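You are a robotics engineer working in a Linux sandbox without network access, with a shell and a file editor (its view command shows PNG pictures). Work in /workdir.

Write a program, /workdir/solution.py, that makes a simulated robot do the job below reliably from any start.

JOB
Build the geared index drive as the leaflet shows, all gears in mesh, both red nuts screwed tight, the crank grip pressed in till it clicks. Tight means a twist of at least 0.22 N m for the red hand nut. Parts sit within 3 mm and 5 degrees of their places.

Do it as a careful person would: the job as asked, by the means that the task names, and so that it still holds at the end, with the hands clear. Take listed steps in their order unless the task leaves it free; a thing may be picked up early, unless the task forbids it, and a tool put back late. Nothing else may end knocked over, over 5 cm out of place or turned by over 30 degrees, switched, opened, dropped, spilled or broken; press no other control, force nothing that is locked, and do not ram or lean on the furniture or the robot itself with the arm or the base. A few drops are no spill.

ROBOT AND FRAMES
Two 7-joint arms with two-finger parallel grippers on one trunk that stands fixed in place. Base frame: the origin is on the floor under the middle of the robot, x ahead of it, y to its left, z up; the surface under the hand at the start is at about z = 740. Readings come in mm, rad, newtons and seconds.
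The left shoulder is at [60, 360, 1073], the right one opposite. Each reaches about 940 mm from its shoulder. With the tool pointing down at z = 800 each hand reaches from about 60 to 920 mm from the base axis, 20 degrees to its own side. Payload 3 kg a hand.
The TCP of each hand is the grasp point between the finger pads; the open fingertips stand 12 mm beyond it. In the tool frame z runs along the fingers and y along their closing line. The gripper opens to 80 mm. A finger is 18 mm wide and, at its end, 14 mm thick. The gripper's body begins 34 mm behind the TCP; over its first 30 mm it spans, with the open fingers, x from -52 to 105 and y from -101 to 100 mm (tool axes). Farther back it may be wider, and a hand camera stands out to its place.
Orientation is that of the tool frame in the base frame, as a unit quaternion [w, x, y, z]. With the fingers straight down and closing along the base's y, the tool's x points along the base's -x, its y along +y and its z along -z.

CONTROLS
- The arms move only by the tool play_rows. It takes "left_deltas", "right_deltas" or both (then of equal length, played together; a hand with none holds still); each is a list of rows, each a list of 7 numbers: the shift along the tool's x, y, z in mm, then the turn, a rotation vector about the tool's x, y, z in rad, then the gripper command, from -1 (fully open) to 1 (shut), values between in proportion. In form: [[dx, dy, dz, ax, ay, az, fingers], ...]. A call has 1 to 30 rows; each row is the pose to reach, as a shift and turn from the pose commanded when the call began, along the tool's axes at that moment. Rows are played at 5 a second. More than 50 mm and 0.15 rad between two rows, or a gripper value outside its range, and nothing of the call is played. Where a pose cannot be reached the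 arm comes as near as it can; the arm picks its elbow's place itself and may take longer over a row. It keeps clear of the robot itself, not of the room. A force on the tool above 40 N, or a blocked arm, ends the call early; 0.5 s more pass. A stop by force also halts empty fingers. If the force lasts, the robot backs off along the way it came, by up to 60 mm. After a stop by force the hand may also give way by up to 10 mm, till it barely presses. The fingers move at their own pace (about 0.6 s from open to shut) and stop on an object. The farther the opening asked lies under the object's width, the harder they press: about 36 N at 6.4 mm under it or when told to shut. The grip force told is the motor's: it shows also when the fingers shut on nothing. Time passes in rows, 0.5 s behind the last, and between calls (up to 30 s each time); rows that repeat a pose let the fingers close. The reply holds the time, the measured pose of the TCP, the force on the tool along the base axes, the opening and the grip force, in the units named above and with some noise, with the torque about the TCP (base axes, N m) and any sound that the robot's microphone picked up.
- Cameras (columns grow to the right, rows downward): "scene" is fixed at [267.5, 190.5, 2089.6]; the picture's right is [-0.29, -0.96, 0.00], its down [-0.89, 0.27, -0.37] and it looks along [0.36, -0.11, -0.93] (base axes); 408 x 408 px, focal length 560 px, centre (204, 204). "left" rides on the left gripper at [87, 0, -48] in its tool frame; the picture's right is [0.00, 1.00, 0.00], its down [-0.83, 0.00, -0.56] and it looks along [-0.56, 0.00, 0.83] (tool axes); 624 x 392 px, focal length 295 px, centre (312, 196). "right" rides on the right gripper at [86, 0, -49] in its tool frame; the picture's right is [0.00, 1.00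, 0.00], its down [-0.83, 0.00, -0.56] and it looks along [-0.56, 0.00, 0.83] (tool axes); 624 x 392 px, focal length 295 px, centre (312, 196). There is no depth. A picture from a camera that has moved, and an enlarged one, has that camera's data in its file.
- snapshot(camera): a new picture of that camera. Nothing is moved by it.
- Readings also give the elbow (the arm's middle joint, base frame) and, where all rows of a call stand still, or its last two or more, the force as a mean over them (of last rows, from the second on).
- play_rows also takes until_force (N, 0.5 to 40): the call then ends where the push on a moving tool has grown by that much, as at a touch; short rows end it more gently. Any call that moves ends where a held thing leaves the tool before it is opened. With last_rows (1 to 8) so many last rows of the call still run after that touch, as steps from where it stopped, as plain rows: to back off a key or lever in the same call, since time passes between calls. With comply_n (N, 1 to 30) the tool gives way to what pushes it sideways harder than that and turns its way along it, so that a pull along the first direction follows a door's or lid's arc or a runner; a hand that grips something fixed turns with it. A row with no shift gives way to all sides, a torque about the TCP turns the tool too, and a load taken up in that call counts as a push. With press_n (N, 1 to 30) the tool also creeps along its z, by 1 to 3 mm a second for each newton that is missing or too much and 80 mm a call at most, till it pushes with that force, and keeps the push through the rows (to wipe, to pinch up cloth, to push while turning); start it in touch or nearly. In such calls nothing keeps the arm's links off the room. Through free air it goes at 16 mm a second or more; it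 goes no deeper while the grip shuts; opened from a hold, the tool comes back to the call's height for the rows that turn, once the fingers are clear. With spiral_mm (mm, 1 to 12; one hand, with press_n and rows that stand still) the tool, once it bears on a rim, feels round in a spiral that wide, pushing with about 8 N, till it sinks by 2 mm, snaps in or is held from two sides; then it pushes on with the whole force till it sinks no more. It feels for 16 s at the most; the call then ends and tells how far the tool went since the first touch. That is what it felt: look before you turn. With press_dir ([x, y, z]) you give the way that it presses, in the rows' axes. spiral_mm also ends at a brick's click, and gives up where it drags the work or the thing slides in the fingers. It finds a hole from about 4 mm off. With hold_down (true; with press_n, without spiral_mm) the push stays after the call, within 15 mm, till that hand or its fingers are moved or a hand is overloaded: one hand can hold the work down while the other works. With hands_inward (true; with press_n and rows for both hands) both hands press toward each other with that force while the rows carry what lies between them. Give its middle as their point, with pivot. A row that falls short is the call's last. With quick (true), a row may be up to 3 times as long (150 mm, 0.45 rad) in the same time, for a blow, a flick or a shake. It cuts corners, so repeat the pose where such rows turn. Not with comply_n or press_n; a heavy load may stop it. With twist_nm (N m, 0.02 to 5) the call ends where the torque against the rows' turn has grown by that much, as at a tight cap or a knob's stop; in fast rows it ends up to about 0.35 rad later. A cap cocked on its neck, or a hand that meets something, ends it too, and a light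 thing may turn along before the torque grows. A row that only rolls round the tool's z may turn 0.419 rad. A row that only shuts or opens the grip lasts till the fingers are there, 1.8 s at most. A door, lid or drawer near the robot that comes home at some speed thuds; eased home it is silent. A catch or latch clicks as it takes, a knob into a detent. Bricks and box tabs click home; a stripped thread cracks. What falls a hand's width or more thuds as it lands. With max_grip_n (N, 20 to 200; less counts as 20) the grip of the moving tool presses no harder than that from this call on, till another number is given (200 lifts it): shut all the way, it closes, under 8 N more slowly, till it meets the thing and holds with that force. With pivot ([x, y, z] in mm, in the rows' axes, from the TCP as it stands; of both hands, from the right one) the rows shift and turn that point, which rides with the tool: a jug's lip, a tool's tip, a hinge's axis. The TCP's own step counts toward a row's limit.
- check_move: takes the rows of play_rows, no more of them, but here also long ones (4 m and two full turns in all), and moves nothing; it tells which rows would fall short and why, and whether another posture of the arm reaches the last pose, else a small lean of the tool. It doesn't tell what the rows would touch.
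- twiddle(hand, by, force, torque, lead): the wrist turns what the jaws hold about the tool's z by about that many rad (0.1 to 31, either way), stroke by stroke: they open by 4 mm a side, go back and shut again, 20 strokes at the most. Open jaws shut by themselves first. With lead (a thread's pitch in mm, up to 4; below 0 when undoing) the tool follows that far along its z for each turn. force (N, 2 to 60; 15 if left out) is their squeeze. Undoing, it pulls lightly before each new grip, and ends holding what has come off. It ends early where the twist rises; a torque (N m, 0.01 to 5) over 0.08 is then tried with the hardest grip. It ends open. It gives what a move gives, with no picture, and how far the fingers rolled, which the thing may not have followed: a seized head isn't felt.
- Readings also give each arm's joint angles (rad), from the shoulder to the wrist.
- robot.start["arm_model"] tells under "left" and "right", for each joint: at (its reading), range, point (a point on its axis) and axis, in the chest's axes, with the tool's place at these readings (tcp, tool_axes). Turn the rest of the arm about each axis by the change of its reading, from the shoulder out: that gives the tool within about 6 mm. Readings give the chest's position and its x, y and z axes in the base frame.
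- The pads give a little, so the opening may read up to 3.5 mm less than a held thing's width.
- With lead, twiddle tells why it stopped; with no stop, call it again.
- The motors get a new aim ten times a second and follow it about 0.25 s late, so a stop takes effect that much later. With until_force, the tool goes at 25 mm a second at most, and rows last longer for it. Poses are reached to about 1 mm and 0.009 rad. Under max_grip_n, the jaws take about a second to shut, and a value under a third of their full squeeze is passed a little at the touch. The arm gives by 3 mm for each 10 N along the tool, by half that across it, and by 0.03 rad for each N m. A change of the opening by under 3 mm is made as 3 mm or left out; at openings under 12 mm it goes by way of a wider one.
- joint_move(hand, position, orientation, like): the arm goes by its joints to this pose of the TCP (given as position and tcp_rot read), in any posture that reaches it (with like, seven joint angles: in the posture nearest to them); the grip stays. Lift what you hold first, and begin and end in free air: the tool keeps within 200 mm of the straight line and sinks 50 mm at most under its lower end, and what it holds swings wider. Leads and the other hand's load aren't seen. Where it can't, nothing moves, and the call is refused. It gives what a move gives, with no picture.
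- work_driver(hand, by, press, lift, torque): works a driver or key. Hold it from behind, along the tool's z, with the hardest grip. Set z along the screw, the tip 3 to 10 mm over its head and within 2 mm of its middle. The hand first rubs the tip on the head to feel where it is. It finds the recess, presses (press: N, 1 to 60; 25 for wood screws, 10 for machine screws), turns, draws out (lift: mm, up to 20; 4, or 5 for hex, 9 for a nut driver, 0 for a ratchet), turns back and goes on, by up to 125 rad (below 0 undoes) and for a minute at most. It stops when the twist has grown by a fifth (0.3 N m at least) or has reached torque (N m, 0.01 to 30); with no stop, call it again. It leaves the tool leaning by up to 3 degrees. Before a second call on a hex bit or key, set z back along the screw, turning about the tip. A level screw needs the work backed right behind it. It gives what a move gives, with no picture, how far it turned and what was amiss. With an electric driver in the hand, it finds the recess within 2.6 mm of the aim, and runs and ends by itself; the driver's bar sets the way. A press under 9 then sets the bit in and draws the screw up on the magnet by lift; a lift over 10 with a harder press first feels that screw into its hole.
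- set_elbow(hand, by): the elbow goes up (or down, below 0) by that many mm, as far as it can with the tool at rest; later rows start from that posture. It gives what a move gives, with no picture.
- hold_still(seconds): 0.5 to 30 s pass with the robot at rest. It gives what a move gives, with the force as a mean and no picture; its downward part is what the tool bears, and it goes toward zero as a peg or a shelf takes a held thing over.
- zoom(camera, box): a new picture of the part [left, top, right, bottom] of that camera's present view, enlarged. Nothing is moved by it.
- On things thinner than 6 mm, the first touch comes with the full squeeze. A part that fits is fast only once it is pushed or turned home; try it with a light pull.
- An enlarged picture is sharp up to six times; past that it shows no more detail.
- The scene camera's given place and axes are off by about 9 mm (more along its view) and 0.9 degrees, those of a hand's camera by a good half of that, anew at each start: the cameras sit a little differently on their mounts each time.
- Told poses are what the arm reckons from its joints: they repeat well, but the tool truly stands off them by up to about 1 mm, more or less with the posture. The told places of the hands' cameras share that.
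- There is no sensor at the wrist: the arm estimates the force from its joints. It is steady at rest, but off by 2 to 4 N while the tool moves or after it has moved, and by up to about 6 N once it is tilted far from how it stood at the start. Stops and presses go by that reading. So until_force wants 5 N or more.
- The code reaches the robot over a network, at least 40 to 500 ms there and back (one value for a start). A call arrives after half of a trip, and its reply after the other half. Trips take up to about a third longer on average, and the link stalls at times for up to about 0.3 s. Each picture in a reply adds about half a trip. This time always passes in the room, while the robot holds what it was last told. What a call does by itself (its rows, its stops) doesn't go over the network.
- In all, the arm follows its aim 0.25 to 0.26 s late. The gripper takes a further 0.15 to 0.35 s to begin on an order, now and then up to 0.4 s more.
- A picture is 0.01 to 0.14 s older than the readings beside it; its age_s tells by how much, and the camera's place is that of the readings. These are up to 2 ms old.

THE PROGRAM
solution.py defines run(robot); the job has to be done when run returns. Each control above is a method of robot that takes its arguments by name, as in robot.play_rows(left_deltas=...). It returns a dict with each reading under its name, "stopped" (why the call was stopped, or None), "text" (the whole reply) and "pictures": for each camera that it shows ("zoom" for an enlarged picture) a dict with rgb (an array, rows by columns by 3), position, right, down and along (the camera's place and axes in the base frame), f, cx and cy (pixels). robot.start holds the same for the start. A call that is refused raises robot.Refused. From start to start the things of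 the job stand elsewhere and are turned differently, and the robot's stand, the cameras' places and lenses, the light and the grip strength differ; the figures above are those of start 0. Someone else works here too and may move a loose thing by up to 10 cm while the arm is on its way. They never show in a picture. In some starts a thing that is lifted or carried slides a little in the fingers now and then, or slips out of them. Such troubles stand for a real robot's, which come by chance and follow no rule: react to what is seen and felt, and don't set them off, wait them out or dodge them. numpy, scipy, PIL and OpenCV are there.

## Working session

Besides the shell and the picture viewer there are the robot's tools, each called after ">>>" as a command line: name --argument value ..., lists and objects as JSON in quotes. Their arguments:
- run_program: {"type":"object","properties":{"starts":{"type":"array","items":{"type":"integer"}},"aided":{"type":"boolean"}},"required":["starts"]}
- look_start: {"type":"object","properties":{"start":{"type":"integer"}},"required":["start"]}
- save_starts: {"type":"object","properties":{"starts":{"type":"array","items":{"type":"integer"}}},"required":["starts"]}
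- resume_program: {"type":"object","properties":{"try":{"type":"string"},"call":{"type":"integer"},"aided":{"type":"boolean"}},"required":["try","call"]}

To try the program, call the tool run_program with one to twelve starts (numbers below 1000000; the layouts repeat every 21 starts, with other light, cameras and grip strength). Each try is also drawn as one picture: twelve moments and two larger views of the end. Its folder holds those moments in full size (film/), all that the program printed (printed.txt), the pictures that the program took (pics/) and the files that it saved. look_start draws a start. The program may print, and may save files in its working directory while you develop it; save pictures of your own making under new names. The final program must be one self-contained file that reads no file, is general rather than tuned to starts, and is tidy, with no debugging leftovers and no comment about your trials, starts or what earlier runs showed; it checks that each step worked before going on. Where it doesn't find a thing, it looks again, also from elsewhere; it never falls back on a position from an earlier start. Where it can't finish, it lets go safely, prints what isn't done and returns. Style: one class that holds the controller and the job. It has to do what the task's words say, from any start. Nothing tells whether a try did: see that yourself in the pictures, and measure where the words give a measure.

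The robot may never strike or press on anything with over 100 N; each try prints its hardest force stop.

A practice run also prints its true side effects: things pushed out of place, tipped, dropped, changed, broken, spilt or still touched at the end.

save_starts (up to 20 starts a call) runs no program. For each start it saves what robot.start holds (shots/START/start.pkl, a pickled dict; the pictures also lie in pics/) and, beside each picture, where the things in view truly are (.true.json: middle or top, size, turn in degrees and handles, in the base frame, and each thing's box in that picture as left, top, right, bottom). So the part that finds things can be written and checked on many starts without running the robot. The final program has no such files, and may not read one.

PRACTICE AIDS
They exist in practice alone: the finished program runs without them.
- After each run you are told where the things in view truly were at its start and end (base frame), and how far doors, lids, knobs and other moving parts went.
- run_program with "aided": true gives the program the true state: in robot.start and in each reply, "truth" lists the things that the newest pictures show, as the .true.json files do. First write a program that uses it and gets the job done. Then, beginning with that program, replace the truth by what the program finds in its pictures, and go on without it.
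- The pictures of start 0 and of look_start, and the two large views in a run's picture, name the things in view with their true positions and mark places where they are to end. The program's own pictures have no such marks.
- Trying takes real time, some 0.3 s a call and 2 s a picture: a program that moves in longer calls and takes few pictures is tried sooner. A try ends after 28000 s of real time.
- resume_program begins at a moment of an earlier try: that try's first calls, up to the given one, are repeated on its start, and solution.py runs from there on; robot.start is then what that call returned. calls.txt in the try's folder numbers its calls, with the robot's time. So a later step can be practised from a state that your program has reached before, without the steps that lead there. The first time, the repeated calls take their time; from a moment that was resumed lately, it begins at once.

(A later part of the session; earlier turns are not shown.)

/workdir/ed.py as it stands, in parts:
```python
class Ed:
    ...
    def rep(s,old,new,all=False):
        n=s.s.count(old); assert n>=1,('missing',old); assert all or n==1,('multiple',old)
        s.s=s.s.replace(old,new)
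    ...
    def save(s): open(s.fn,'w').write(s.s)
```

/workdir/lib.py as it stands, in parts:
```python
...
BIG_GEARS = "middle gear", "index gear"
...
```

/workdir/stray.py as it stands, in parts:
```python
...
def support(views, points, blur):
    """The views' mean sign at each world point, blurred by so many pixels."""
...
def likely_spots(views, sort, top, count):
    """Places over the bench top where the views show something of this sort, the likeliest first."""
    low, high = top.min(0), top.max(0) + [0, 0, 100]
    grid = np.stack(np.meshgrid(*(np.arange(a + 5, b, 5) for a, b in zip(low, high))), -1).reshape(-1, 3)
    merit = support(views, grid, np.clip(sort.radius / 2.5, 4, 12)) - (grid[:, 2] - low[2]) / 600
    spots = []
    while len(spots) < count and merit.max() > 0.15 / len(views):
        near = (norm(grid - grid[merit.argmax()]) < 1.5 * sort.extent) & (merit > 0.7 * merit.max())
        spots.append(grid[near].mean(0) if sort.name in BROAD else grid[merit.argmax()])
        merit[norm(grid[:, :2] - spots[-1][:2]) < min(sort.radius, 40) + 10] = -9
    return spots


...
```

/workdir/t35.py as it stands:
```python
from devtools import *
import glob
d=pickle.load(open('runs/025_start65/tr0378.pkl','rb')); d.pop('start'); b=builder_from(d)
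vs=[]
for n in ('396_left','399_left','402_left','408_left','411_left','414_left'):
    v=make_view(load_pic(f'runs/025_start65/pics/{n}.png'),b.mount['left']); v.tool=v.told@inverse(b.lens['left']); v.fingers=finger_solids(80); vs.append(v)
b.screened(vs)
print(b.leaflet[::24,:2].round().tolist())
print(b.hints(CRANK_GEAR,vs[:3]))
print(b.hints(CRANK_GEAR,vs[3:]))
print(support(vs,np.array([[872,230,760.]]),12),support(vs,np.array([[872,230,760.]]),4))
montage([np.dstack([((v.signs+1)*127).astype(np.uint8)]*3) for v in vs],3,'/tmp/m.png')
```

```bash
cd /workdir && sed -n 900,1325p job.py
```

```text
            raise RuntimeError(f"the grasp of the {part.sort.name} failed")
        part.pose, part.hand, part.width = inverse(self.tool(hand)) @ part.pose, hand, self.opening(hand)
        self.rise(hand, 22, 6)

    def let_go(self, hand, fitted=False, lift=35):
        part = self.held(hand)
        pose = self.pose_of(part)
        part.pose, part.hand, part.fitted = inverse(self.base) @ pose if fitted else pose, None, fitted
        self.set_jaws(hand, self.opening(hand) + 10)
        self.rise(hand, lift, 10)

    def put_down(self, hand):
        """Set the held part on a free piece of the bench, to be taken again in a better way."""
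        part, rest = self.held(hand), self.rest_for(hand)
        self.note("rest", rest)  #DBG
        self.travel(hand, raised(rest @ inverse(part.pose), 22))
        measured = self.measure_hold(hand)
        goal = rest @ inverse(part.pose)
        if self.hand_gap(goal, self.opening(hand), self.obstacles()) < -1 or not self.reaches(hand, goal):
            raise RuntimeError(f"the {part.sort.name} has shifted in the fingers")
        self.move(hand, raised(goal, 10), 10, **({} if measured else {"until_force": 7}))
        self.move(hand, raised(goal, -1), 2, until_force=7)
        if measured and self.height_over(hand, goal) > 5:
            self.rise(hand, 30)
            self.felt = np.vstack([self.felt, apply(rest, part.sort.cloud)])
            raise RuntimeError("something lies where the part was to be put")
        self.let_go(hand)
        if leans(rest) or not measured:
            self.lose(part)
        else:
            part.pose = flat(*part.pose[:2, 3], self.bench_level(), yaw_of(part.pose))

    def ferry(self, part):
        """Move a loose part to a free place, and stand it up if it has fallen over."""
        either_way = part.sort.name in TWO_FACED and lean_of(part.pose) > 1
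        poses = [part.pose, flipped(part.sort, part.pose)][:1 + either_way]
        plans = [(*plan, pose) for pose in poses if (plan := self.ferry_plan(part, pose))]
        if not plans:
            for other in self.loose(part):
                if (norm(other.pose[:3, 3] - part.pose[:3, 3]) < 150 and self.ferry_plan(other, other.pose)
                        and self.ferry_plan(part, part.pose, self.obstacles(part, other))):
                    return self.ferry(other)
            return self.nudge(part)
        _, option, part.pose = min(plans, key=lambda plan: plan[0])
        self.note("ferry", part.sort.name, _, option.cost, option.hand, option.tilt, part.pose @ option.hold)  #DBG
        self.pick(part, option)
        self.put_down(part.hand)

    def nudge(self, part):
        """Draw a part that can't be taken away from what hems it in, or topple it, with the fingertips on its top."""
        pose, own, cloud = part.pose, apply(part.pose, part.sort.cloud), self.obstacles(part)
        middle = apply(pose, part.sort.middle)
        cloud = cloud[(norm(cloud[:, :2] - middle[:2]) < 300) & (cloud[:, 2] > own[:, 2].min() + 3)]
        tools = []
        for hand, spot, yaw, tilt in product(SIDE, (own[own[:, 2] > own[:, 2].max() - 2].mean(0), middle),
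                                             np.radians(range(0, 360, 30)), (0, 0.35, 0.7)):
            top = own[norm(own[:, :2] - spot[:2]) < 12, 2].max()
            tool = tool_pose((*spot[:2], top), yaw, -tilt) @ frame((9 * (tilt > 0), 0, -FINGERTIP))
            if self.reaches(hand, tool) and box_gap(own, raised(tool, 3), hand_boxes(0)) > 1:
                tools.append((self.strain(hand, tool, self.hand_gap(tool, 0, cloud)) + 8 * tilt, hand, tool))
        options = []
        for (cost, hand, tool), angle in product(sorted(tools, key=lambda t: t[0])[:12], np.radians(range(0, 360, 20))):
            way = np.array([np.cos(angle), np.sin(angle), 0])
            steps = [frame(by * way) for by in (0, 12, 25, 40)]
            if (self.inland(middle + 40 * way) > 45 and self.reaches(hand, steps[-1] @ tool)
                    and min(self.hand_gap(step @ tool, 0, cloud) for step in steps) > 1):
                room = sum(min(box_gap(cloud, step @ pose, bounds(part.sort)), 12) for step in steps[1:])
                topples = -10 * (way @ pose[:3, 2]) * (abs(pose[2, 2]) < 0.3)
                options.append((cost - room - topples + 4 * way[0], hand, tool, way))
        part.doubts.append(middle)
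        self.lose(part)
        if not options:
            raise RuntimeError(f"the {part.sort.name} can't be taken where it lies")
        _, hand, tool, way = min(options, key=lambda option: option[0])
        self.note("nudge", part.sort.name, hand, tool, way, _)  #DBG
        self.mishaps.append((hand, tool))
        self.take_turn(hand)
        self.jaw[hand] = 0.0
        self.travel(hand, raised(tool, 30))
        self.drag(hand, tool, [frame(by * way) for by in range(4, 41, 4)], 5)

    def drag(self, hand, tool, moves, force):
        """Set the fingertips on a part, at about this pose, and bear on it through moves made in the world's frame."""
        self.move(hand, raised(tool, 7), 15)
        self.rise(hand, -12, 2, until_force=6)
        start = self.tool(hand)
        self.bear(hand, [inverse(start) @ move @ start for move in moves], force)
        self.note("dragged", self.tool(hand), self.state[f"{hand}_contact_force"])  #DBG
        moved = self.tool(hand) @ inverse(start)
        self.rise(hand, 90)
        return moved

    def make_room(self):
        """Move those parts away from the base that the drive would hem in by the time they are needed."""
        for count, part in enumerate(self.parts):
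            if part.pose is not None and part.sort is not BRIDGE:
                built = [apply(self.base @ flat(*p.pin[:2], p.level), p.sort.cloud) for p in self.parts[:count]]
                cloud = np.vstack(built + [self.obstacles(*self.parts[:count + 1])])
                if not self.pickups(part, part.pose, cloud) and self.ferry_plan(part, part.pose):
                    self.ferry(part)

    def slide_plan(self, part, cloud):
        """The shortest way to slide the bridge to where it can be taken by its middle: hand, hold and poses."""
        start, way, body = part.pose, part.sort.grasps[0], bounds(part.sort)
        low = cloud[cloud[:, 2] < self.bench_level() + 16]
        presses = []
        for hand, tilt, spot, angle in product(SIDE, range(12, 49, 4), (0, 30, -30, 60, -60, 85, -85, 103, -103),
                                               (90, -90, 75, -75, 105, -105)):
            hold = tool_pose((spot, 0, part.sort.height), *np.radians([angle, -tilt])) @ frame((9, 0, -FINGERTIP))
            if self.reaches(hand, start @ hold, 12) and self.hand_gap(start @ hold, SLIDE_OPENING, cloud) > 4:
                cost = self.strain(hand, start @ hold, 9) + tilt / 4 + abs(spot) / 25 + abs(abs(angle) - 90) / 8
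                presses.append((cost, hand, hold))
        presses = [press[1:] for press in sorted(presses, key=lambda press: press[0])[:40]]
        holds = [hold_pose(way, angle) for angle in way.angles]
        shifts = product(range(-130, 1, 10), range(-380, 381, 20), np.radians((0, 5, -5, 10, -10, 20, -20, 35, -35)))
        for x, y, turn in sorted(shifts, key=lambda s: np.hypot(s[0], s[1]) + 200 * abs(s[2])):
            goal = flat(*start[:3, 3] + (x, y, 0), yaw_of(start) + turn)
            if not any(self.reaches("left", goal @ hold, 16) for hold in holds) or box_gap(low, goal, body) < 4:
                continue
            if self.hand_gap(goal @ holds[0], way.width + 14, low) < 4 or not self.direct_plan(part, goal, cloud):
                continue
            for pace in (1, 2, 4):
                poses = [flat(*start[:3, 3] + (x * t ** pace, y * t, 0), yaw_of(start) + turn * t ** pace)
                         for t in np.linspace(0, 1, 29)[1:]]
                if min(box_gap(low, pose, body) for pose in poses[2:]) < 2.5:
                    continue
                for hand, hold in presses:
                    if all(self.reaches(hand, pose @ hold, 12) and self.hand_gap(pose @ hold, SLIDE_OPENING, cloud) > 4
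                           for pose in poses[::-3]):
                        return hand, hold, poses
        return None

    def slide(self, part):
        """The bridge lies too far off to be grasped: clear the way and draw it nearer with the fingertips."""
        loose = [p for p in self.loose(part) if p.sort is not GRIP and self.ferry_plan(p, p.pose)]
        plan = self.slide_plan(part, self.obstacles(part, *loose))
        if plan is None:
            return self.ferry(part)
        hand, hold, poses = plan
        self.note("slide", hand, part.pose @ hold, "to", poses[-1])  #DBG
        for other in loose:
            cloud = apply(other.pose, other.sort.cloud)
            if (min(min(box_gap(cloud, pose, bounds(part.sort)), self.hand_gap(pose @ hold, SLIDE_OPENING, cloud))
                    for pose in poses) < 6 or not self.direct_plan(part, poses[-1], cloud)):
                return self.ferry(other)
        self.take_turn(hand)
        self.jaw[hand] = SLIDE_OPENING
        self.travel(hand, raised(part.pose @ hold, 40))
        self.confirm(hand, part)
        pose = self.drag(hand, part.pose @ hold, [pose @ inverse(part.pose) for pose in poses], 10) @ part.pose
        part.pose = flat(*pose[:2, 3], self.bench_level(), yaw_of(pose))
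        self.relocate(hand, part)

    def in_place(self, part):
        """Whether a part that got away has come to rest just where it belongs."""
        off = part.pose[:3, 3] - self.seats(part)[0][:3, 3]
        return (part.sort is not GRIP and lean_of(part.pose) < 0.1 and norm(off[:2]) < 3
                and -3 < off[2] < (10 if part.sort is NUT else 2.8))

    def fittable(self, part, most_tilt=0.45):
        """Whether a held part can go to its place as it is held."""
        hold = inverse(part.pose)
        return (hold[2, 2] < -np.cos(most_tilt)
                and self.best_seat(part, part.hand, hold, self.opening(part.hand), self.obstacles()))

    def fetch(self, part):
        """Get the part into a hand that can fit it, by way of the bench if need be."""
        for _ in range(16):
            if part.fitted or part.hand and self.fittable(part):
                return
            held = [p for p in self.parts if p.hand]
            lost = [p for p in self.parts if p.pose is None and (p is part or p.last_seen is not None)]
            on_base = [p for p in self.loose(part)
                       if self.ground(p.pose[:3, 3]) == self.base[2, 3] and self.ferry_plan(p, p.pose)]
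            if part.hand and part.sort is GRIP and self.fittable(part, MOST_TILT):
                self.stand_in_arm(part.hand, part)
            elif held:
                self.put_down(held[0].hand)
            elif lost:
                self.search(lost[0])
            elif on_base:
                self.ferry(on_base[0])
            elif self.in_place(part):
                part.pose, part.fitted = inverse(self.base) @ part.pose, True
            elif plan := self.direct_plan(part, part.pose):
                self.note("direct", part.sort.name, plan[0], plan[1].hand, plan[1].tilt, part.pose @ plan[1].hold)  #DBG
                self.pick(part, plan[1])
            elif part.sort is BRIDGE and not leans(part.pose) and part.pose[2, 3] < self.bench_level() + 4:
                self.slide(part)
            else:
                self.ferry(part)
        raise RuntimeError(f"the {part.sort.name} couldn't be brought within reach")

    def marks(self, part):
        """Groups of world points on what the part goes onto."""
        if part.sort.name in SQUARE_FITS:
            mate = part.mate
            ring = mate.sort.solids[-1].holes[1] if part.sort is GRIP else mate.sort.solids[-1].outline
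            ring = 1.3 * (ring - ring.mean(0)) + ring.mean(0)
            return [apply(self.pose_of(mate), np.c_[ring, np.full(4, mate.sort.height + 0.5)])]
        return [apply(self.base, [(x + dx, y + dy, top - dz) for dx, dy in circle(6)[::8] for dz in (0, 10)])
                for x, y, top in ((LEFT_STUD, RIGHT_STUD) if part.sort is BRIDGE else (part.pin,))]

    def sight(self, hand, part, over):
        """From near the pose over, where the held part doesn't hide it, measure the place that it goes to."""
        marks, cloud, options = self.marks(part), self.obstacles(), []
        for back, side, up in product((0, 25, 50, 75), (0, 40, -40, 75, -75), (20, 45, 75)):
            tool = flat(*apply(flat(0, 0, 0, heading(over)), (back, side, up))) @ over
            if self.reaches(hand, tool, 15) and self.gap(hand, tool, cloud) > 10:
                camera = self.screened([self.camera_at(hand, tool)], BASE)[0]
                seen = in_sight(camera, np.vstack(marks), 15).mean()
                options.append((norm(np.array([back, side, up])) / 400 - seen * len(marks), tool))
        if not options:
            raise RuntimeError("no place to look from")
        self.travel(hand, min(options, key=lambda option: option[0])[1])
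        views = [self.look(hand, marks[0])] if part.sort.name in SQUARE_FITS else self.measure_base(hand, marks)
        if part.mate and self.measure_fitted(part.mate, views) < 0.45 and part.sort.name in SQUARE_FITS:
            raise RuntimeError(f"the {part.mate.sort.name} doesn't show clearly")

    def aim(self, hand, part):
        """Where the tool must be with the held part in its place, and how far short of that it must stop."""
        best = self.best_seat(part, hand, inverse(part.pose), self.opening(hand), self.obstacles())
        if best is None:
            raise RuntimeError(f"the {part.sort.name} can't be fitted as it is held")
        return best[1] @ inverse(part.pose), best[2]

    def height_over(self, hand, goal):
        return self.tool(hand)[2, 3] - goal[2, 3]

    def insert(self, hand, part):
        """Line the held part up over its place and lower it as far as it goes; returns the tool's pose at the seat."""
        entry = self.entry(part)
        clear = max(entry, 76 - part.level if part.sort.radius > 40 else 0)
        self.sight(hand, part, raised(self.aim(hand, part)[0], clear))
        self.travel(hand, raised(self.aim(hand, part)[0], clear + 17))
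        if not self.measure_hold(hand):
            raise RuntimeError(f"the {part.sort.name} doesn't show clearly in the fingers")
        goal, short = self.aim(hand, part)
        self.move(hand, raised(goal, clear + 12), 15)
        self.close_in(hand, goal, (entry + 7, entry + 4.5, entry + 2.5))
        self.note("lined up", self.tool(hand)[:3, 3] - goal[:3, 3], np.degrees(turn_of(self.tool(hand) @ inverse(goal))), "short", short)  #DBG
        enough = {"nut": 9, "crank grip": 6.5}.get(part.sort.name, short + 4)
        for attempt in range(5):
            if attempt or not self.rise(hand, -6, 1, until_force=7):
                self.rise(hand, (short or -1) - self.height_over(hand, goal), 2.5, until_force=9)
            self.note("lowered", self.tool(hand)[:3, 3] - goal[:3, 3], self.state[f"{hand}_contact_force"], self.state[f"{hand}_moment"])  #DBG
            if self.height_over(hand, goal) > enough and attempt < 4:
                self.ease_in(hand, part, goal, attempt)
            if self.height_over(hand, goal) < enough:
                return goal
        self.rise(hand, entry + 25 - self.height_over(hand, goal), 5)
        raise RuntimeError(f"the {part.sort.name} didn't go down")

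    def stand_in_arm(self, hand, part):
        """A grip that is held aslant stands nowhere but in the arm's hole: leave it there, to be taken from above."""
        self.insert(hand, part)
        self.bear(hand, [np.eye(4)] * 4, 6)
        self.let_go(hand, lift=50)
        self.lose(part)

    def ease_in(self, hand, part, goal, attempt):
        """Turn a gear that stands on its mate's teeth, set the grip a little aside, else feel round or turn to and fro."""
        height, axis = self.height_over(hand, goal), part.pose @ frame((-13 if part.sort is ARM else 0, 0, 0))
        if part.sort is GRIP:
            self.rise(hand, 13 - height, 2)
            self.move(hand, frame(apply(flat(0, 0, 13, attempt * np.pi / 2), (1.8, 0, 0))) @ goal, 2)
        elif part.sort.name in ("crank gear", "index gear") and height < 15:
            turn = flat(0, 0, 0, part.sort.pitch * (0.12, -0.12, 0.3, -0.3)[attempt])
            self.rise(hand, 15 - height, 2)
            self.move(hand, raised(goal @ axis @ turn @ inverse(axis), 15), 2)
        elif attempt % 2 == 0 and (part.sort.name in SQUARE_FITS or height > self.entry(part) - 5):
            self.bear(hand, [np.eye(4)] * 3, 8, spiral_mm=3)
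        else:
            swing = min(0.09, (0.6 if part.sort is BRIDGE else 4) / part.sort.radius)
            turns = swing * np.sin(np.linspace(0, 4 * np.pi, 21)[1:]) * np.linspace(0.4, 1.1, 20)
            self.bear(hand, [axis @ flat(0, 0, 0, a) @ inverse(axis) for a in turns], 6)
        self.note("eased", attempt, self.tool(hand)[:3, 3] - goal[:3, 3], self.tool(hand), self.state[f"{hand}_contact_force"])  #DBG

    def inspect(self, hand, part):
        """See that a part just let go of has come to rest in its place."""
        part.pose = flat(*part.pose[:2, 3], part.level, yaw_of(part.pose))
        for attempt in range(3):
            if attempt:
                self.view_of(hand, apply(self.pose_of(part), part.sort.middle), 200, (0, 0.3, -1.0)[attempt])
            share = self.measure_fitted(part, [self.look(hand, apply(self.pose_of(part), part.sort.cloud))], 2)
            seated = share > 0.45 and abs(part.pose[2, 3] - part.level) < 2.8
            part.pose[2, 3] = part.level
            if seated:
                return
        self.lose(part)
        raise RuntimeError(f"the {part.sort.name} isn't seated")

    def screw(self, part):
        """Take the nut squarely where it sits on its stud, and run it down till it takes the torque on the bridge."""
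        way, seat = NUT.grasps[0], self.base @ flat(*part.pin[:2], part.level, yaw_of(part.pose))
        options = [(hand, seat @ hold_pose(way, angle)) for hand, angle in product(SIDE, way.angles)]
        hand, goal = min(options, key=lambda o: self.strain(*o, 9) + 5 * (o[0] != self.active) + 99 * (not self.reaches(*o)))
        height = part.pose[2, 3] - part.level
        self.take_turn(hand)
        self.jaw[hand] = way.width + 13.0
        self.travel(hand, raised(goal, height + 35))
        self.close_in(hand, goal, (height + 18, height + 8, height), until_force=9)
        tight = False
        for _ in range(8):
            reply = self.call("twiddle", hand=hand, by=31, force=15, torque=NUT_TORQUE, lead=THREAD_PITCH)
            self.note("twiddled", self.tool(hand), self.height_over(hand, goal), self.opening(hand), reply[f"{hand}_contact_force"], reply[f"{hand}_moment"])  #DBG
            height, why = self.height_over(hand, goal), reply["stopped"] or ""
            resists = "torque asked" in why
            tight, gone = resists and height < 2.5, "nothing" in why or height < -4
            if tight or gone:
                break
            if resists:
                self.call("twiddle", hand=hand, by=-2, force=15, torque=2 * NUT_TORQUE, lead=-THREAD_PITCH)
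        part.pose = flat(*part.pin[:2], part.level + max(0, height), heading(self.tool(hand)) - yaw_of(self.base))
        self.set_jaws(hand, 48)
        self.rise(hand, 35, 10)
        if gone:
            self.lose(part)
        if not tight:
            raise RuntimeError("the nut didn't get tight")

    def press(self, hand, part, goal):
        """Rock the grip in under a growing push till it clicks, since the arm tips and jams a straight push."""
        hinge = inverse(self.tool(hand)) @ self.pose_of(part.mate)
        goal = frame((*(self.tool(hand) - goal)[:2, 3], 0)) @ goal
        for force, rock in ((13, 4), (16, 5), (20, 6), (25, 6), (30, 7), (30, 7)):
            turns = np.radians(rock) * np.array([0, 0, 0.35, 0.7, 1, 1, 0.7, 0.35, 0, 0, -0.25, 0, 0])
            reply = self.bear(hand, [hinge @ frame(turn=(0, a, 0)) @ inverse(hinge) for a in turns], force)
            self.note("pressed", force, self.tool(hand), self.height_over(hand, goal), reply[f"{hand}_contact_force"])  #DBG
            if reply.get("heard") and ("snap" in reply["heard"] or "click" in reply["heard"]):
                self.rise(hand, 0.3 * force, 2)
                self.move(hand, raised(goal, -1), 2)
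                self.let_go(hand, True)
                return
            if self.height_over(hand, goal) < -9:
                break
        self.rise(hand, 45, 3)
        raise RuntimeError("the crank grip didn't click")

    def level_crank(self, hand):
        """Seat the crank arm again with the fingertips, as pressing the grip leaves it wedged aslant."""
        grip = self.parts[-1]
        for _ in range(3):
            arm = self.pose_of(grip.mate)
            spot = min((arm @ tool_pose((-20, 0, ARM.height + FINGERTIP), yaw) for yaw in (0, np.pi)),
                       key=lambda tool: abs(self.roll(hand, tool)[0]))
            self.jaw[hand] = 0.0
            self.travel(hand, raised(spot, 55))
            self.move(hand, raised(spot, 9), 10)
            self.move(hand, raised(spot, -3), 2, until_force=8)
            self.note("tip", self.height_over(hand, spot), self.state[f"{hand}_contact_force"])  #DBG
            if self.height_over(hand, spot) > 2:
                self.bear(hand, [np.eye(4)] * 6, 12)
            self.move(hand, frame(2 * arm[:3, 0]) @ self.tool(hand), 1)
            self.rise(hand, 6, 0.7)
            self.rise(hand, 50)
            self.view_of(hand, apply(self.pose_of(grip), GRIP.middle), 200, yaw_of(arm) - np.pi / 2, np.radians(-25))
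            grip.pose = inverse(self.base) @ self.seats(grip)[0]
            views = self.screened([self.look(hand, apply(self.pose_of(grip), GRIP.cloud))], grip)
            pose, share = fit_pose(views, GRIP, self.pose_of(grip), (1.5, 1.5, 1, 0.06, 0.06, 0), (4, 3, 2, 1, 0.6, 0.5))
            self.note("lean", share, pose, "local", inverse(self.base) @ pose, views=views, sort=GRIP)  #DBG
            if share > 0.6 and lean_of(pose) < np.radians(4.5):
                return
        raise RuntimeError("the crank doesn't stand upright")

    def fit(self, part):
        """One step of the leaflet, checked."""
        self.fetch(part)
        if hand := part.hand:
            goal = self.insert(hand, part)
            if part.sort is GRIP:
                self.press(hand, part, goal)
            else:
                self.let_go(hand, True, max(35, self.entry(part) - self.height_over(hand, goal)))
        if part.sort is NUT:
            self.screw(part)
        if part.sort is GRIP:
            self.level_crank("left")
        else:
            self.inspect(self.active, part)
        part.done = True

    def persist(self, step, *arguments, tries=10):
        """Do a step, and again after each trouble; returns whether it worked."""
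        for attempt in range(tries):
            try:
                self.recover(attempt)
                step(*arguments)
                return True
            except Exception as trouble:
                self.note("" if isinstance(trouble, RuntimeError) else traceback.format_exc())  #DBG
                print(f"Trouble: {trouble}")
        return False

    def recover(self, attempt):
        """After trouble: lift low hands clear, and now and then take a fresh grasp and a fresh look round."""
        for hand in SIDE if attempt else ():
            low = self.bench_level() + 150 - self.tool(hand)[2, 3]
            if low > 0 and self.spare_reach(hand, raised(self.tool(hand), low)) > 5:
                self.rise(hand, low, 8)
            if attempt % 2 == 0 and self.held(hand) and self.held(hand).sort is not GRIP:
                self.put_down(hand)
        if attempt % 3 == 2 and self.bench is not None:
            self.refresh([view for hand in SIDE if not self.held(hand) for view in self.view_side(hand)])

    def stand_back(self):
        """Put down whatever is still held and take both hands clear."""
        for hand in SIDE:
            if self.held(hand):
                self.put_down(hand)
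            self.park(hand)

    def build(self, first=0, last=99):
        for part in self.parts[first:last]:
            if not self.persist(self.fit, part):
                return
            self.checkpoint(part)  #DBG

    def run(self):
        if self.bench is not None or self.persist(self.survey, tries=3):
            self.checkpoint(None)  #DBG
            self.persist(self.make_room, tries=1)
            self.build(sum(part.done for part in self.parts))
        self.persist(self.stand_back, tries=3)
        missing = [part.sort.name for part in self.parts if not part.done]
        print("Not done: " + ", ".join(missing) if missing else "The drive is built.")
```

```bash
cd /workdir && cat parts.py; cat build.py debug.py main_std.py main_one.py main_stress.py
```

```text
# ---------------------------------------------------------------- the kit

def gear(teeth, holes=()):
    """A module 4 gear wheel with a tooth on its x axis."""
    flank = np.array([(-5.1, 2.65), (-2.5, 2.75), (0, 2.45), (2, 1.8), (3.6, 1.0)]) + [2 * teeth, 0]
    tooth = np.vstack([flank * [1, -1], flank[::-1]]) @ [1, 1j]
    ring = np.concatenate([tooth * np.exp(2j * np.pi * k / teeth) for k in range(teeth)])
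    return prism(np.c_[ring.real, ring.imag], 0, 12, holes, sides=False)


def lobed():
    a = np.linspace(0, 2 * np.pi, 72, endpoint=False)
    return np.c_[np.cos(a), np.sin(a)] * (16.45 + 1.95 * np.cos(6 * a))[:, None]


def ring_mark(radius, z, at=(0, 0)):
    return prism(circle(radius, at), z - 0.1, z, rims=(1,), sides=False)


def surface_points(solids, step=4.0):
    """Points over a shape's sides and tops, for keeping clear of it."""
    points = []
    for solid in solids:
        ring = ring_samples(solid.outline, step)[0]
        for z in np.linspace(solid.low, solid.high, int((solid.high - solid.low) / 7) + 2):
            points.append(np.c_[ring, np.full(len(ring), z)])
        stride = int(2 * step / solid.cell)
        top = np.argwhere(solid.mask[::stride, ::stride])[:, ::-1] * stride * solid.cell + solid.origin
        points.append(np.c_[top, np.full(len(top), solid.high)])
    return np.vstack(points)


def grasp(width, floor, middle, step=None, first=0.0):
    """Jaws across width, with their tips at height floor and their hold about height middle.

    The closing line lies at first plus any multiple of step degrees (any way if None).
    """
    angles = np.radians(first + np.arange(0, 360, step or 15))
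    return SimpleNamespace(width=width, floor=floor, middle=middle, angles=angles)


def kind(name, solids, face, colour, folds, grasps=()):
    """A sort of thing. face indexes the solid whose top is looked for; it looks the same in folds turns (0: round)."""
    cloud = surface_points(solids)
    corners = len(solids[face].outline)
    pitch = 2 * np.pi / (corners // 10 if corners > 100 else max(2, folds))
    height, radius = max(solid.high for solid in solids), norm(cloud[:, :2]).max()
    return SimpleNamespace(name=name, solids=solids, face=solids[face], colour=np.array(colour), folds=folds,
                           pitch=pitch, grasps=grasps, cloud=cloud, height=height, radius=radius,
                           middle=np.array([0, 0, height / 2]), extent=np.hypot(radius, height / 2))


# Pins of the base, from the middle of its top: x, y, height.
LEFT_STUD, MIDDLE_AXLE, INDEX_AXLE, RIGHT_STUD = (-112, 20, 72), (-45, 20, 52), (39, 20, 52), (118, 20, 72)
CRANK_AXLE = (-81, -42.35, 44)
PINS = LEFT_STUD, MIDDLE_AXLE, INDEX_AXLE, RIGHT_STUD, CRANK_AXLE
BASE_HEIGHT, BOARD_HEIGHT = 18.0, 9.0
BORE = circle(4.2)

# Colours are log(R/G), log(B/G) and log brightness, each less the bench top's.
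BASE = kind("base", [prism(oblong(315.9, 206.3), -18, -6.2, sides=False),
                     prism(oblong(289.4, 179.7), -6.2, -0.5, rims=(1,), sides=False)]
            + [prism(circle(4, pin[:2]), 0, pin[2] - 1) for pin in PINS]
            + [ring_mark(3, pin[2], pin[:2]) for pin in PINS], 0, (0.26, -0.45, 0.45), 1)
BOARD = kind("peg board", [prism(oblong(195, 125), 0, BOARD_HEIGHT)], 0, (0.3, -0.44, 0.08), 2)
BOARD.cloud = np.vstack([BOARD.cloud, list(product((-63, -57, -3, 3, 57, 63), (-35, -30, 30, 35), (16, 23)))])
WHITE_SPACER = kind("white spacer", [prism(circle(11.93), 0, 8, [BORE])], 0, (0.18, -0.18, 0.62), 0,
                    [grasp(24, 2, 5)])
BLUE_SPACER = kind("blue spacer", [prism(circle(11.93), 0, 21, [BORE])], 0, (-0.27, 0.27, -0.16), 0,
                   [grasp(24, 6, 13)])
MIDDLE_GEAR = kind("middle gear", [gear(24), prism(oblong(17.8, 17.8), 12, 24, [BORE])],
                   0, (0.27, -0.54, 0.3), 4, [grasp(18, 13.5, 19, 90)])
CRANK_GEAR = kind("crank gear", [gear(12), prism(circle(12.95), 12, 28),
                                 prism(oblong(17.8, 17.8), 28, 40, [BORE])],
                  0, (0.56, -0.55, -0.14), 4, [grasp(18, 29.5, 35, 90), grasp(26, 14, 21), grasp(54, 2.2, 7, 30, 15)])
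PINION = kind("pinion", [gear(12, [oblong(18.8, 18.8)])], 0, (0.45, -0.39, -0.41), 4,
              [grasp(54, 2.2, 7, 30, 15)])
INDEX_GEAR = kind("index gear", [gear(30), prism(circle(14.95), 12, 23.5, [BORE])]
                  + [prism(apply(flat(0, 0, 0, k * np.pi / 3), np.c_[oblong(14.8, 3.7, (42, 0)), np.zeros(4)])[:, :2],
                           11.9, 12, rims=(1,), sides=False) for k in range(6)],
                  0, (0.23, -0.37, 0.45), 6, [grasp(30, 13.5, 18.5)])
PILLAR = kind("pillar", [prism(circle(9.95), 0, 45, [circle(4.4)])], 0, (0.38, -0.47, 0.2), 0,
              [grasp(20, 31, 38)])
BRIDGE = kind("bridge", [prism(oblong(261.5, 27.8), 0.3, 12, [circle(4.5, (x, 0)) for x in (-115, -48, 36, 115)])],
              0, (0.56, -0.51, -0.05), 1, [grasp(28, 2.2, 7, 180, 90)])
NUT = kind("nut", [prism(circle(9.1), 0, 6.6, rims=(0,)), prism(lobed(), 6.6, 18.4), ring_mark(5.5, 19)],
           1, (0.97, -0.34, -0.12), 6, [grasp(33, 4, 12, 60, 30)])
ARM = kind("crank arm", [prism(oblong(57.8, 31.8), 0, 12, [oblong(18.9, 18.9, (-13, 0)), oblong(8.6, 8.6, (17, 0))])],
           0, (0.25, -0.39, 0.38), 1, [grasp(32, 2.2, 7, 180, 90), grasp(58, 2.2, 7, 180)])
GRIP = kind("crank grip", turned([(0, 0), (0, 3.1), (0.8, 3.9), (10, 3.9), (10, 8), (13.9, 8), (19.1, 10.45),
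                                  (38.9, 10.45), (40.5, 9.3), (42, 6.2), (42, 0)])
            + [prism(circle(10.2), 38.5, 40, rims=(), sides=False)], -1, (0.4, -0.35, -0.62), 0, [grasp(21, 24, 31)])

# The fitted crank arm hangs down a little at its outer end.
DROOP = frame((-13, 0, 6), (0, 0.066, 0)) @ frame((13, 0, -6))

SQUARE_FITS = "pinion", "crank arm", "crank grip"
SLEEVES = "white spacer", "blue spacer", "pillar"
ON_BOARD = *SLEEVES, "crank grip"
TWO_FACED = *SLEEVES, "pinion", "bridge", "crank arm"
BIG_GEARS = "middle gear", "index gear"
BROAD = *BIG_GEARS, "bridge"

# The greatest lean in degrees from which a part rights itself, then the leans at which it stays lying.
RESTING = {"white spacer": (45, 90), "blue spacer": (30, 90), "pillar": (10, 90), "nut": (26, 41, 90, 180),
           "crank gear": (48, 125), "crank grip": (10, 90), "middle gear": (76,), "index gear": (76,)}


# ---------------------------------------------------------------- finding things

def tones(image):
    logs = np.log(image + 6)
    return np.dstack([logs[..., 0] - logs[..., 1], logs[..., 2] - logs[..., 1], np.log(image.mean(2) + 6)])


def bench_tones(view):
    """The view's colours measured against those of the blue bench top."""
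    colours = tones(view.image)
    blueness = colours[..., 1] - colours[..., 0]
    return colours - np.median(colours[blueness > np.percentile(blueness, 97) - 0.25], axis=0)


def is_bench(colours):
    return (np.abs(colours[..., 1] - colours[..., 0]) < 0.3) & (colours[..., 2] > -1.0)


def likeness(colours, colour):
    return np.exp(-0.5 * (((colours - colour) / [0.11, 0.11, 0.35]) ** 2).sum(-1))


def plan_view(view, z, cell):
    """A level grid of world points at height z under the view, their pixels, and which are in the picture."""
    eye, along = view.pose[:3, 3], view.pose[:3, 2]
    centre = eye + along * (z - eye[2]) / along[2]
    steps = np.arange(-1, 1, cell / (1.1 * (eye[2] - z) + 40)) * (1.1 * (eye[2] - z) + 40)
    points = np.stack([*np.meshgrid(centre[0] + steps, centre[1] + steps), np.full((len(steps),) * 2, z)], -1)
    pixels = project(view, points)
    inside = np.all((pixels > 1) & (pixels < view.size - 2), axis=-1)
    return points, pixels, inside


def candidates(view, sort, level, count=4):
    """Likely upright poses of a thing whose origin is at height level, by its top's outline and colour."""
    cell = 1.2 if sort.radius < 70 else 2.0
    face = sort.face
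    points, pixels, inside = plan_view(view, level + face.high, cell)
    layers = np.dstack([edge_field(sample(view.image, pixels)), likeness(sample(bench_tones(view), pixels), sort.colour)])
    layers = cv2.GaussianBlur(np.float32(layers * inside[..., None]), (0, 0), 0.8)
    rim, tangents = (np.vstack(v) @ [1, 1j] for v in zip(*(ring_samples(r, cell) for r in [face.outline] + face.holes)))
    stride = max(1, int(cell / face.cell))
    top = (np.argwhere(face.mask[::stride, ::stride])[:, ::-1] * stride * face.cell + face.origin) @ [1, 1j]
    half = int(np.abs(rim).max() / cell) + 2
    yaws = np.arange(0, sort.pitch, 1.6 / half) if sort.folds else [0.0]
    best, best_yaw = np.full(inside.shape, -9.0), np.zeros(inside.shape)
    for yaw in yaws:
        turn = np.exp(1j * yaw)
        pattern = np.zeros((2 * half + 1, 2 * half + 1, 3), np.float32)
        normals = -(tangents * turn) ** 2
        for layer, spots, values in ((0, rim, normals.real), (1, rim, normals.imag), (2, top, 0.6)):
            spots = spots * turn / cell + half * (1 + 1j)
            np.add.at(pattern[..., layer], (np.rint(spots.imag).astype(int), np.rint(spots.real).astype(int)),
                      values / len(spots))
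        score = np.pad(cv2.matchTemplate(layers, pattern, cv2.TM_CCORR), half)
        best_yaw[score > best] = yaw
        best = np.maximum(best, score)
    found = []
    for _ in range(count):
        row, column = np.unravel_index(best.argmax(), best.shape)
        if best[row, column] < 0.45:
            break
        found.append(flat(*points[row, column, :2], level, best_yaw[row, column]))
        cv2.circle(best, (int(column), int(row)), min(half, 15), -9, -1)
    return found


def top_likeness(view, sort, pose):
    """How well the colour of the thing's top, where it shows, suits its sort."""
    face = sort.face
    stride = max(1, int(np.sqrt(face.mask.sum() / 300)))
    top = np.argwhere(face.mask[::stride, ::stride])[:, ::-1] * stride * face.cell + face.origin
    top = np.c_[top, np.full(len(top), face.high)]
    top = apply(pose, top[~hidden(top, apply(inverse(pose), view.pose[:3, 3]), sort.solids)])
    top = top[in_sight(view, top)]
    if len(top) < 20:
        return 0.0
    colour = np.median(sample(bench_tones(view), project(view, top)[None])[0], axis=0)
    top_likeness.last = colour  #DBG
    return likeness(colour, sort.colour)


def fit_pose(views, sort, pose, spread, reaches):
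    """Refine a pose; spread is how far it may be off along and about the world's x, y and z."""
    spread = np.array(spread, float)
    free, middle = np.flatnonzero(spread), frame(apply(pose, sort.middle))

    def model(x, view=None):
        change = np.zeros(6)
        change[free] = x
        return middle @ frame(change[:3], change[3:]) @ inverse(middle) @ pose

    x, share = fit_edges(views, sort.solids, model, spread[free], reaches)
    return model(x), share


def fit_any_turn(views, sort, pose, spread, reaches):
    """Refine a pose, trying each turn in which the outline alone looks the same."""
    starts = product((0, 6, -6, 12, -12) if sort is BRIDGE else (0,), (0, 0.35, -0.35) if sort is NUT else (0,))
    pose, share = max((fit_pose(views, sort, pose @ flat(x, 0, 0, a), spread, reaches) for x, a in starts),
                      key=lambda fit: fit[1])
    turns = np.arange(sort.pitch, 2 * np.pi / sort.folds - 0.01, sort.pitch) if sort.folds else []
    if share < 0.4 or not len(turns):
        return pose, share
    other = max((fit_pose(views, sort, pose @ flat(0, 0, 0, a), spread, reaches[-2:]) for a in turns),
                key=lambda fit: fit[1])
    return other if other[1] > share + 0.01 else (pose, share)


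def find(view, sort, level):
    """Things of this sort standing at this level in the view, as (merit, pose), the best first."""
    found = []
    for pose in candidates(view, sort, level):
        pose, share = fit_any_turn([view], sort, pose, (3, 3, 1.5, 0, 0, 0.05), (3, 2, 1.5))
        if share > 0.45 and in_sight(view, apply(pose, sort.cloud)).mean() > 0.6:
            found.append((share * top_likeness(view, sort, pose) ** 0.3, pose))
    return sorted(found, key=lambda f: -f[0])
import sys,os,pickle,base64,zlib
# build.py [final] | build.py [ckpt.pkl]
final=len(sys.argv)>1 and sys.argv[1]=='final'
src=''.join(open(f).read() for f in ('vis.py','parts.py','stray.py','job.py'))
clean=''.join(l for l in src.splitlines(True) if '#DBG' not in l)
open('lib.py','w').write(src)
if final: src=clean
else:
    src+='\n\n'+open('debug.py').read()
    if len(sys.argv)>1:
        d=pickle.load(open(sys.argv[1],'rb')); print('resume at call',d['n'])
        if 'start' not in d:
            import numpy as np
            st=pickle.load(open('shots/0/start.pkl','rb')); d['start']={**st,'pictures':{h:{**p,'rgb':np.zeros_like(p['rgb'])} for h,p in st['pictures'].items() if h!='scene'}}
        b=pickle.dumps(d)
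        src+=f"\nCK = pickle.loads(zlib.decompress(base64.b64decode({base64.b64encode(zlib.compress(b))!r})))\n"
    else: src+="\nCK = None\n"
    src+=open('main_dev.py').read()
open('solution.py','w').write(src)
import pickle, time, base64, zlib, traceback
np.set_printoptions(suppress=True, precision=2, linewidth=250)
def _fmt(a):
    if isinstance(a, np.ndarray) and a.shape == (4, 4):
        return f"<{a[0,3]:.1f} {a[1,3]:.1f} {a[2,3]:.1f} yaw {np.degrees(yaw_of(a)):.1f} lean {np.degrees(lean_of(a)):.1f}>"
    if isinstance(a, (float, np.floating)): return f"{a:.2f}"
    return str(a).replace("np.float64", "").replace("np.float32", "").replace("array", "")
class Dev(Builder):
    count = 0; calls = 0; t0 = time.time(); out = []
    def note(self, *a, views=None, sort=None):
        tag = ""
        if views:
            Dev.count += 1
            pose = next(x for x in a if isinstance(x, np.ndarray) and x.shape == (4, 4))
            v = views[0]; img = v.image.clip(0, 255).astype(np.uint8).copy()
            for p in visible_edges(v, sort.solids, pose)[1]:
                cv2.circle(img, tuple(int(t) for t in np.round(p * 16)), 10, (255, 0, 255), -1, cv2.LINE_AA, 4)
            tag = f"o{Dev.count:03d}"
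            cv2.imwrite(f"{tag}_{a[0]}_{sort.name.replace(' ', '_')}.jpg", img[..., ::-1])
            pickle.dump(dict(tag=a[0], sort=sort.name, pose=pose, views=[dict(image=cv2.imencode('.png', w.image.clip(0,255).round().astype(np.uint8))[1], told=w.told, pose=w.pose, f=w.f, centre=w.centre, size=w.size, tool=w.tool) for w in views],
                             width=dict(left=self.opening('left'), right=self.opening('right')), state=self.dump()), open(f"{tag}.pkl", "wb"))
        self.log(f"[{self.robot.n} {self.state['clock']:.0f}s]", tag, *map(_fmt, a))
    def log(self, *a):
        with open("log.txt", "a") as f: print(*a, file=f)
    def dump(self):
        ps = [dict((k, v) for k, v in vars(p).items() if k not in ("sort", "mate", "pin", "level")) for p in self.parts + [self.board]]
        return dict(parts=ps, n=self.robot.n, **{k: getattr(self, k) for k in KEEP})
    def checkpoint(self, part):
        i = -1 if part is None else [p is part for p in self.parts].index(True)
        self.save(f"ck{i + 1:02d}")
    def save(self, name):
        pickle.dump(dict(self.dump(), start=slim(self.robot.start)), open(name + ".pkl", "wb"))
        self.note("CHECKPOINT", name, f"real {time.time() - Dev.t0:.0f}s")
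    def recover(self, attempt):
        if attempt: self.save(f"tr{self.robot.n:04d}")
        super().recover(attempt)
    def restore(self, d):
        for k in KEEP:
            if k in d: setattr(self, k, d[k])
        for p, q in zip(self.parts + [self.board], d["parts"]): vars(p).update({"done": q["fitted"], "doubts": [], **q})
KEEP = ("active", "jaw", "mount", "lens", "base", "bench", "leaflet", "arms", "felt", "looks", "mishaps")
def slim(start):
    return {**start, "pictures": {h: {**p, "rgb": np.zeros_like(p["rgb"])} for h, p in start["pictures"].items() if h != "scene"}}
def begin(robot, Dev=Dev):
    r = Counter(robot)
    if CK is None: return Dev(r)
    r.start = CK["start"]; r.n = CK["n"]
    b = Dev(r); b.restore(CK); b.state.update(robot.start)
    return b
class Counter:
    def __init__(s, robot): s.r = robot; s.n = 0; s.start = robot.start; s.Refused = robot.Refused
    def __getattr__(s, k):
        f = getattr(s.r, k)
        def g(**kw):
            s.n += 1
            r = f(**kw)
            h = kw.get("hand") or kw.get("camera") or ("left" if "left_deltas" in kw else "right")
            if h in SIDE and h + "_position" in r:
                rows = kw.get(h + "_deltas")
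                with open("trace.txt", "a") as o: print(s.n, k, h, r["clock"], r[h + "_position"], "F", r[h + "_contact_force"], "M", r[h + "_moment"], "w", r[h + "_gripper_width"], r[h + "_finger_force"], "q", r[h + "_joint angles"], (len(rows), np.round(rows[-1], 2).tolist()) if rows else "", {a: b for a, b in kw.items() if "deltas" not in a}, (r["stopped"] or "")[:70], file=o)
            if r.get("truth") and k in ("zoom", "snapshot"):
                with open("truth.txt", "a") as o: print(s.n, "; ".join(f"{t['name']} {t['centre']} y{t['yaw']:.0f} t{t['tilt']}" for t in r["truth"] if "centre" in t), file=o)
            extra = [l for l in r["text"].split("\n") if l != r["stopped"] and not l.startswith(("stops so far", "clock", "left_", "right_", "chest", "left joints", "right joints", "taken")) and "f, cx and cy" not in l]
            if extra or r["stopped"]:
                with open("log.txt", "a") as o: print(f"   <{s.n} {k}>", r["stopped"], extra, file=o)
            return r
        return g
_print = print
def print(*a, **k):
    _print(*a, **k)
    if "file" not in k:
        with open("log.txt", "a") as f: _print("!!", *a, file=f)
def run(robot):
    b = begin(robot)
    try:
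        b.run()
    except Exception:
        print(traceback.format_exc())
def run(robot):
    b = begin(robot)
    try:
        k = sum(p.done for p in b.parts)
        b.recover(1)
        b.build(k, k + 1)
        b.stand_back()
    except Exception:
        print(traceback.format_exc())
class Stress(Dev):
    doom = None; dropped = set(); P = 0.6
    def pick(self, part, option):
        super().pick(part, option)
        i = [p is part for p in self.parts].index(True)
        if i not in self.dropped and self.rng.uniform() < self.P * (0.4 if part.sort.name in BROAD else 1):
            self.doom = self.rng.uniform(0.05, 0.95)
        self.dropped.add(i)
    def follow(self, hand, poses, **options):
        if self.doom is None or not self.held(hand) or len(poses) < 8:
            return super().follow(hand, poses, **options)
        k, self.doom = int(self.doom * (len(poses) - 3)) + 1, None
        if k > 20:
            super().follow(hand, poses[:k - 10]); poses = poses[k - 10:]; k = 10
        back = inverse(self.tool(hand)); wide = max(-1, 1 - (self.opening(hand) + 14) / 40)
        rows = [[*map(float, (back @ p)[:3, 3]), *map(float, turn_of(back @ p)), 1 if j < k - 1 else wide] for j, p in enumerate(poses[:k + 2])]
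        self.call("play_rows", **{f"{hand}_deltas": rows})
        self.note("INJECTED", self.held(hand).sort.name, self.pose_of(self.held(hand)))
        self.call("hold_still", seconds=1)
        self.set_jaws(hand, 0)
    def look_round(self, part, at):
        found = super().look_round(part, at)
        truth = self.robot.snapshot(camera="scene").get("truth") or self.state.get("truth") or []
        self.note("FOUND" if found else "MISSED", part.sort.name, *([apply(part.pose, part.sort.middle).round(), part.pose] if found else []),
                  "truth", [(t["centre"], t["tilt"]) for t in truth if part.sort.name.split()[-1] in t["name"] and part.sort.name.split()[0] in t["name"] and "centre" in t])
        return found
def run(robot):
    b = begin(robot, Stress)
    b.rng = np.random.default_rng(int(abs(robot.start["left_position"][0] * 10 + robot.start["right_position"][1] * 1000)) + SEED)
    try:
        b.run()
    except Exception:
        print(traceback.format_exc())
SEED = 0
```

```bash
cd /workdir && cat ed.py && python - <<'E'
from ed import Ed
e=Ed('stray.py')
e.rep("merit = support(views, grid, np.clip(sort.radius / 2.5, 4, 12)) - (grid[:, 2] - low[2]) / 600","merit = support(views, grid, 12 if sort.name in BIG_GEARS else 4 + sort.radius / 20) - (grid[:, 2] - low[2]) / 600")
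e.save()
E
python build.py && python t35.py; cat t21.py
```

```text
class Ed:
    def __init__(s,fn='job.py'): s.fn=fn; s.s=open(fn).read()
    def rep(s,old,new,all=False):
        n=s.s.count(old); assert n>=1,('missing',old); assert all or n==1,('multiple',old)
        s.s=s.s.replace(old,new)
    def between(s,a,b,new):
        i=s.s.index(a); j=s.s.index(b,i) if b else len(s.s)
        s.s=s.s[:i]+new+s.s[j:]
    def save(s): open(s.fn,'w').write(s.s)
[[1162.0, 249.0], [1102.0, 239.0], [1035.0, 229.0], [995.0, 219.0], [959.0, 209.0], [955.0, 199.0], [955.0, 189.0], [955.0, 179.0], [955.0, 169.0], [955.0, 159.0], [955.0, 149.0], [955.0, 139.0], [953.0, 129.0], [953.0, 119.0], [953.0, 109.0], [952.0, 99.0], [952.0, 89.0], [952.0, 79.0], [952.0, 69.0], [952.0, 59.0], [952.0, 49.0], [952.0, 39.0], [952.0, 29.0], [952.0, 19.0], [952.0, 9.0], [952.0, -1.0], [952.0, -11.0], [952.0, -21.0], [952.0, -31.0], [952.0, -41.0], [952.0, -51.0], [952.0, -61.0], [952.0, -71.0], [952.0, -81.0], [952.0, -91.0], [952.0, -101.0], [952.0, -111.0], [952.0, -121.0], [952.0, -131.0], [952.0, -141.0], [952.0, -151.0], [952.0, -161.0], [952.0, -171.0], [952.0, -181.0], [952.0, -191.0], [952.0, -201.0], [952.0, -211.0], [965.0, -221.0]]
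[array([867.665, 227.793, 760.951])]
[array([867.665, 222.793, 755.951])]
[-0.11] [0.71]
import os; os.environ['OMP_NUM_THREADS']='1'; os.environ['OPENBLAS_NUM_THREADS']='1'
from t20 import *
import time; cv2.setNumThreads(1)
def case(c,show=None):
    b,vs,part,T,d=load_drop(f'runs/018_start{c[:2]}/drop{c[3:]}.pkl'); b.screened(vs); a=d['answer']; sort=part.sort
    if a['centre'][2]<700: return
    t=time.time(); top=bench_points(b)
    for v in vs: v.signs=signs_of(v,sort,top,b.leaflet)
    spots=[s for s in likely_spots(vs,sort,top,4) if norm(s-a["centre"])<50][:1]; out=[]; best=None
    for s in spots:
        pose,share=find_tumbled(vs,sort,s,b.bench_level())
        e=norm(apply(pose,sort.middle)-a['centre']); tilt=np.degrees(lean_of(pose))
        want=min(a['tilt'],180-a['tilt']) if sort.name in TWO_FACED else a['tilt']
        good=e<3.5 and abs(tilt-want)<6
        out.append(f"{'OK' if good else '--'}{share:.2f}(s{norm(s-a['centre']):.0f} e{e:.1f} t{tilt-want:.0f})")
        best=pose
        if good: break
    seen=sum(in_sight(v,np.array([a['centre']]))[0] for v in vs)
    print(c,f"{sort.name:12s} t{a['tilt']:3d} v{seen} {time.time()-t:3.0f}s",*out,flush=True)
    if show is not None and best is not None:
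        for v in vs:
            im=overlay(v,sort.solids,best,3); p=(project(v,np.array(a['centre']))*3).astype(int); r=int(sort.radius*5+30)
            im=np.pad(im,((1000,1000),(1000,1000),(0,0)))[p[1]+1000-r:p[1]+1000+r,p[0]+1000-r:p[0]+1000+r]; show.append(cv2.resize(im,(220,220),interpolation=cv2.INTER_AREA))
if __name__=='__main__':
    cs=sys.argv[1:]
    if len(cs[0])==2: 
        for s in cs:
            for fn in sorted(glob.glob(f'runs/018_start{s}/drop*.pkl')): case(s+'/'+fn[-6:-4])
    else:
        ims=[]
        for c in cs: case(c,ims)
        montage(ims,6,'pics/m.png')
```

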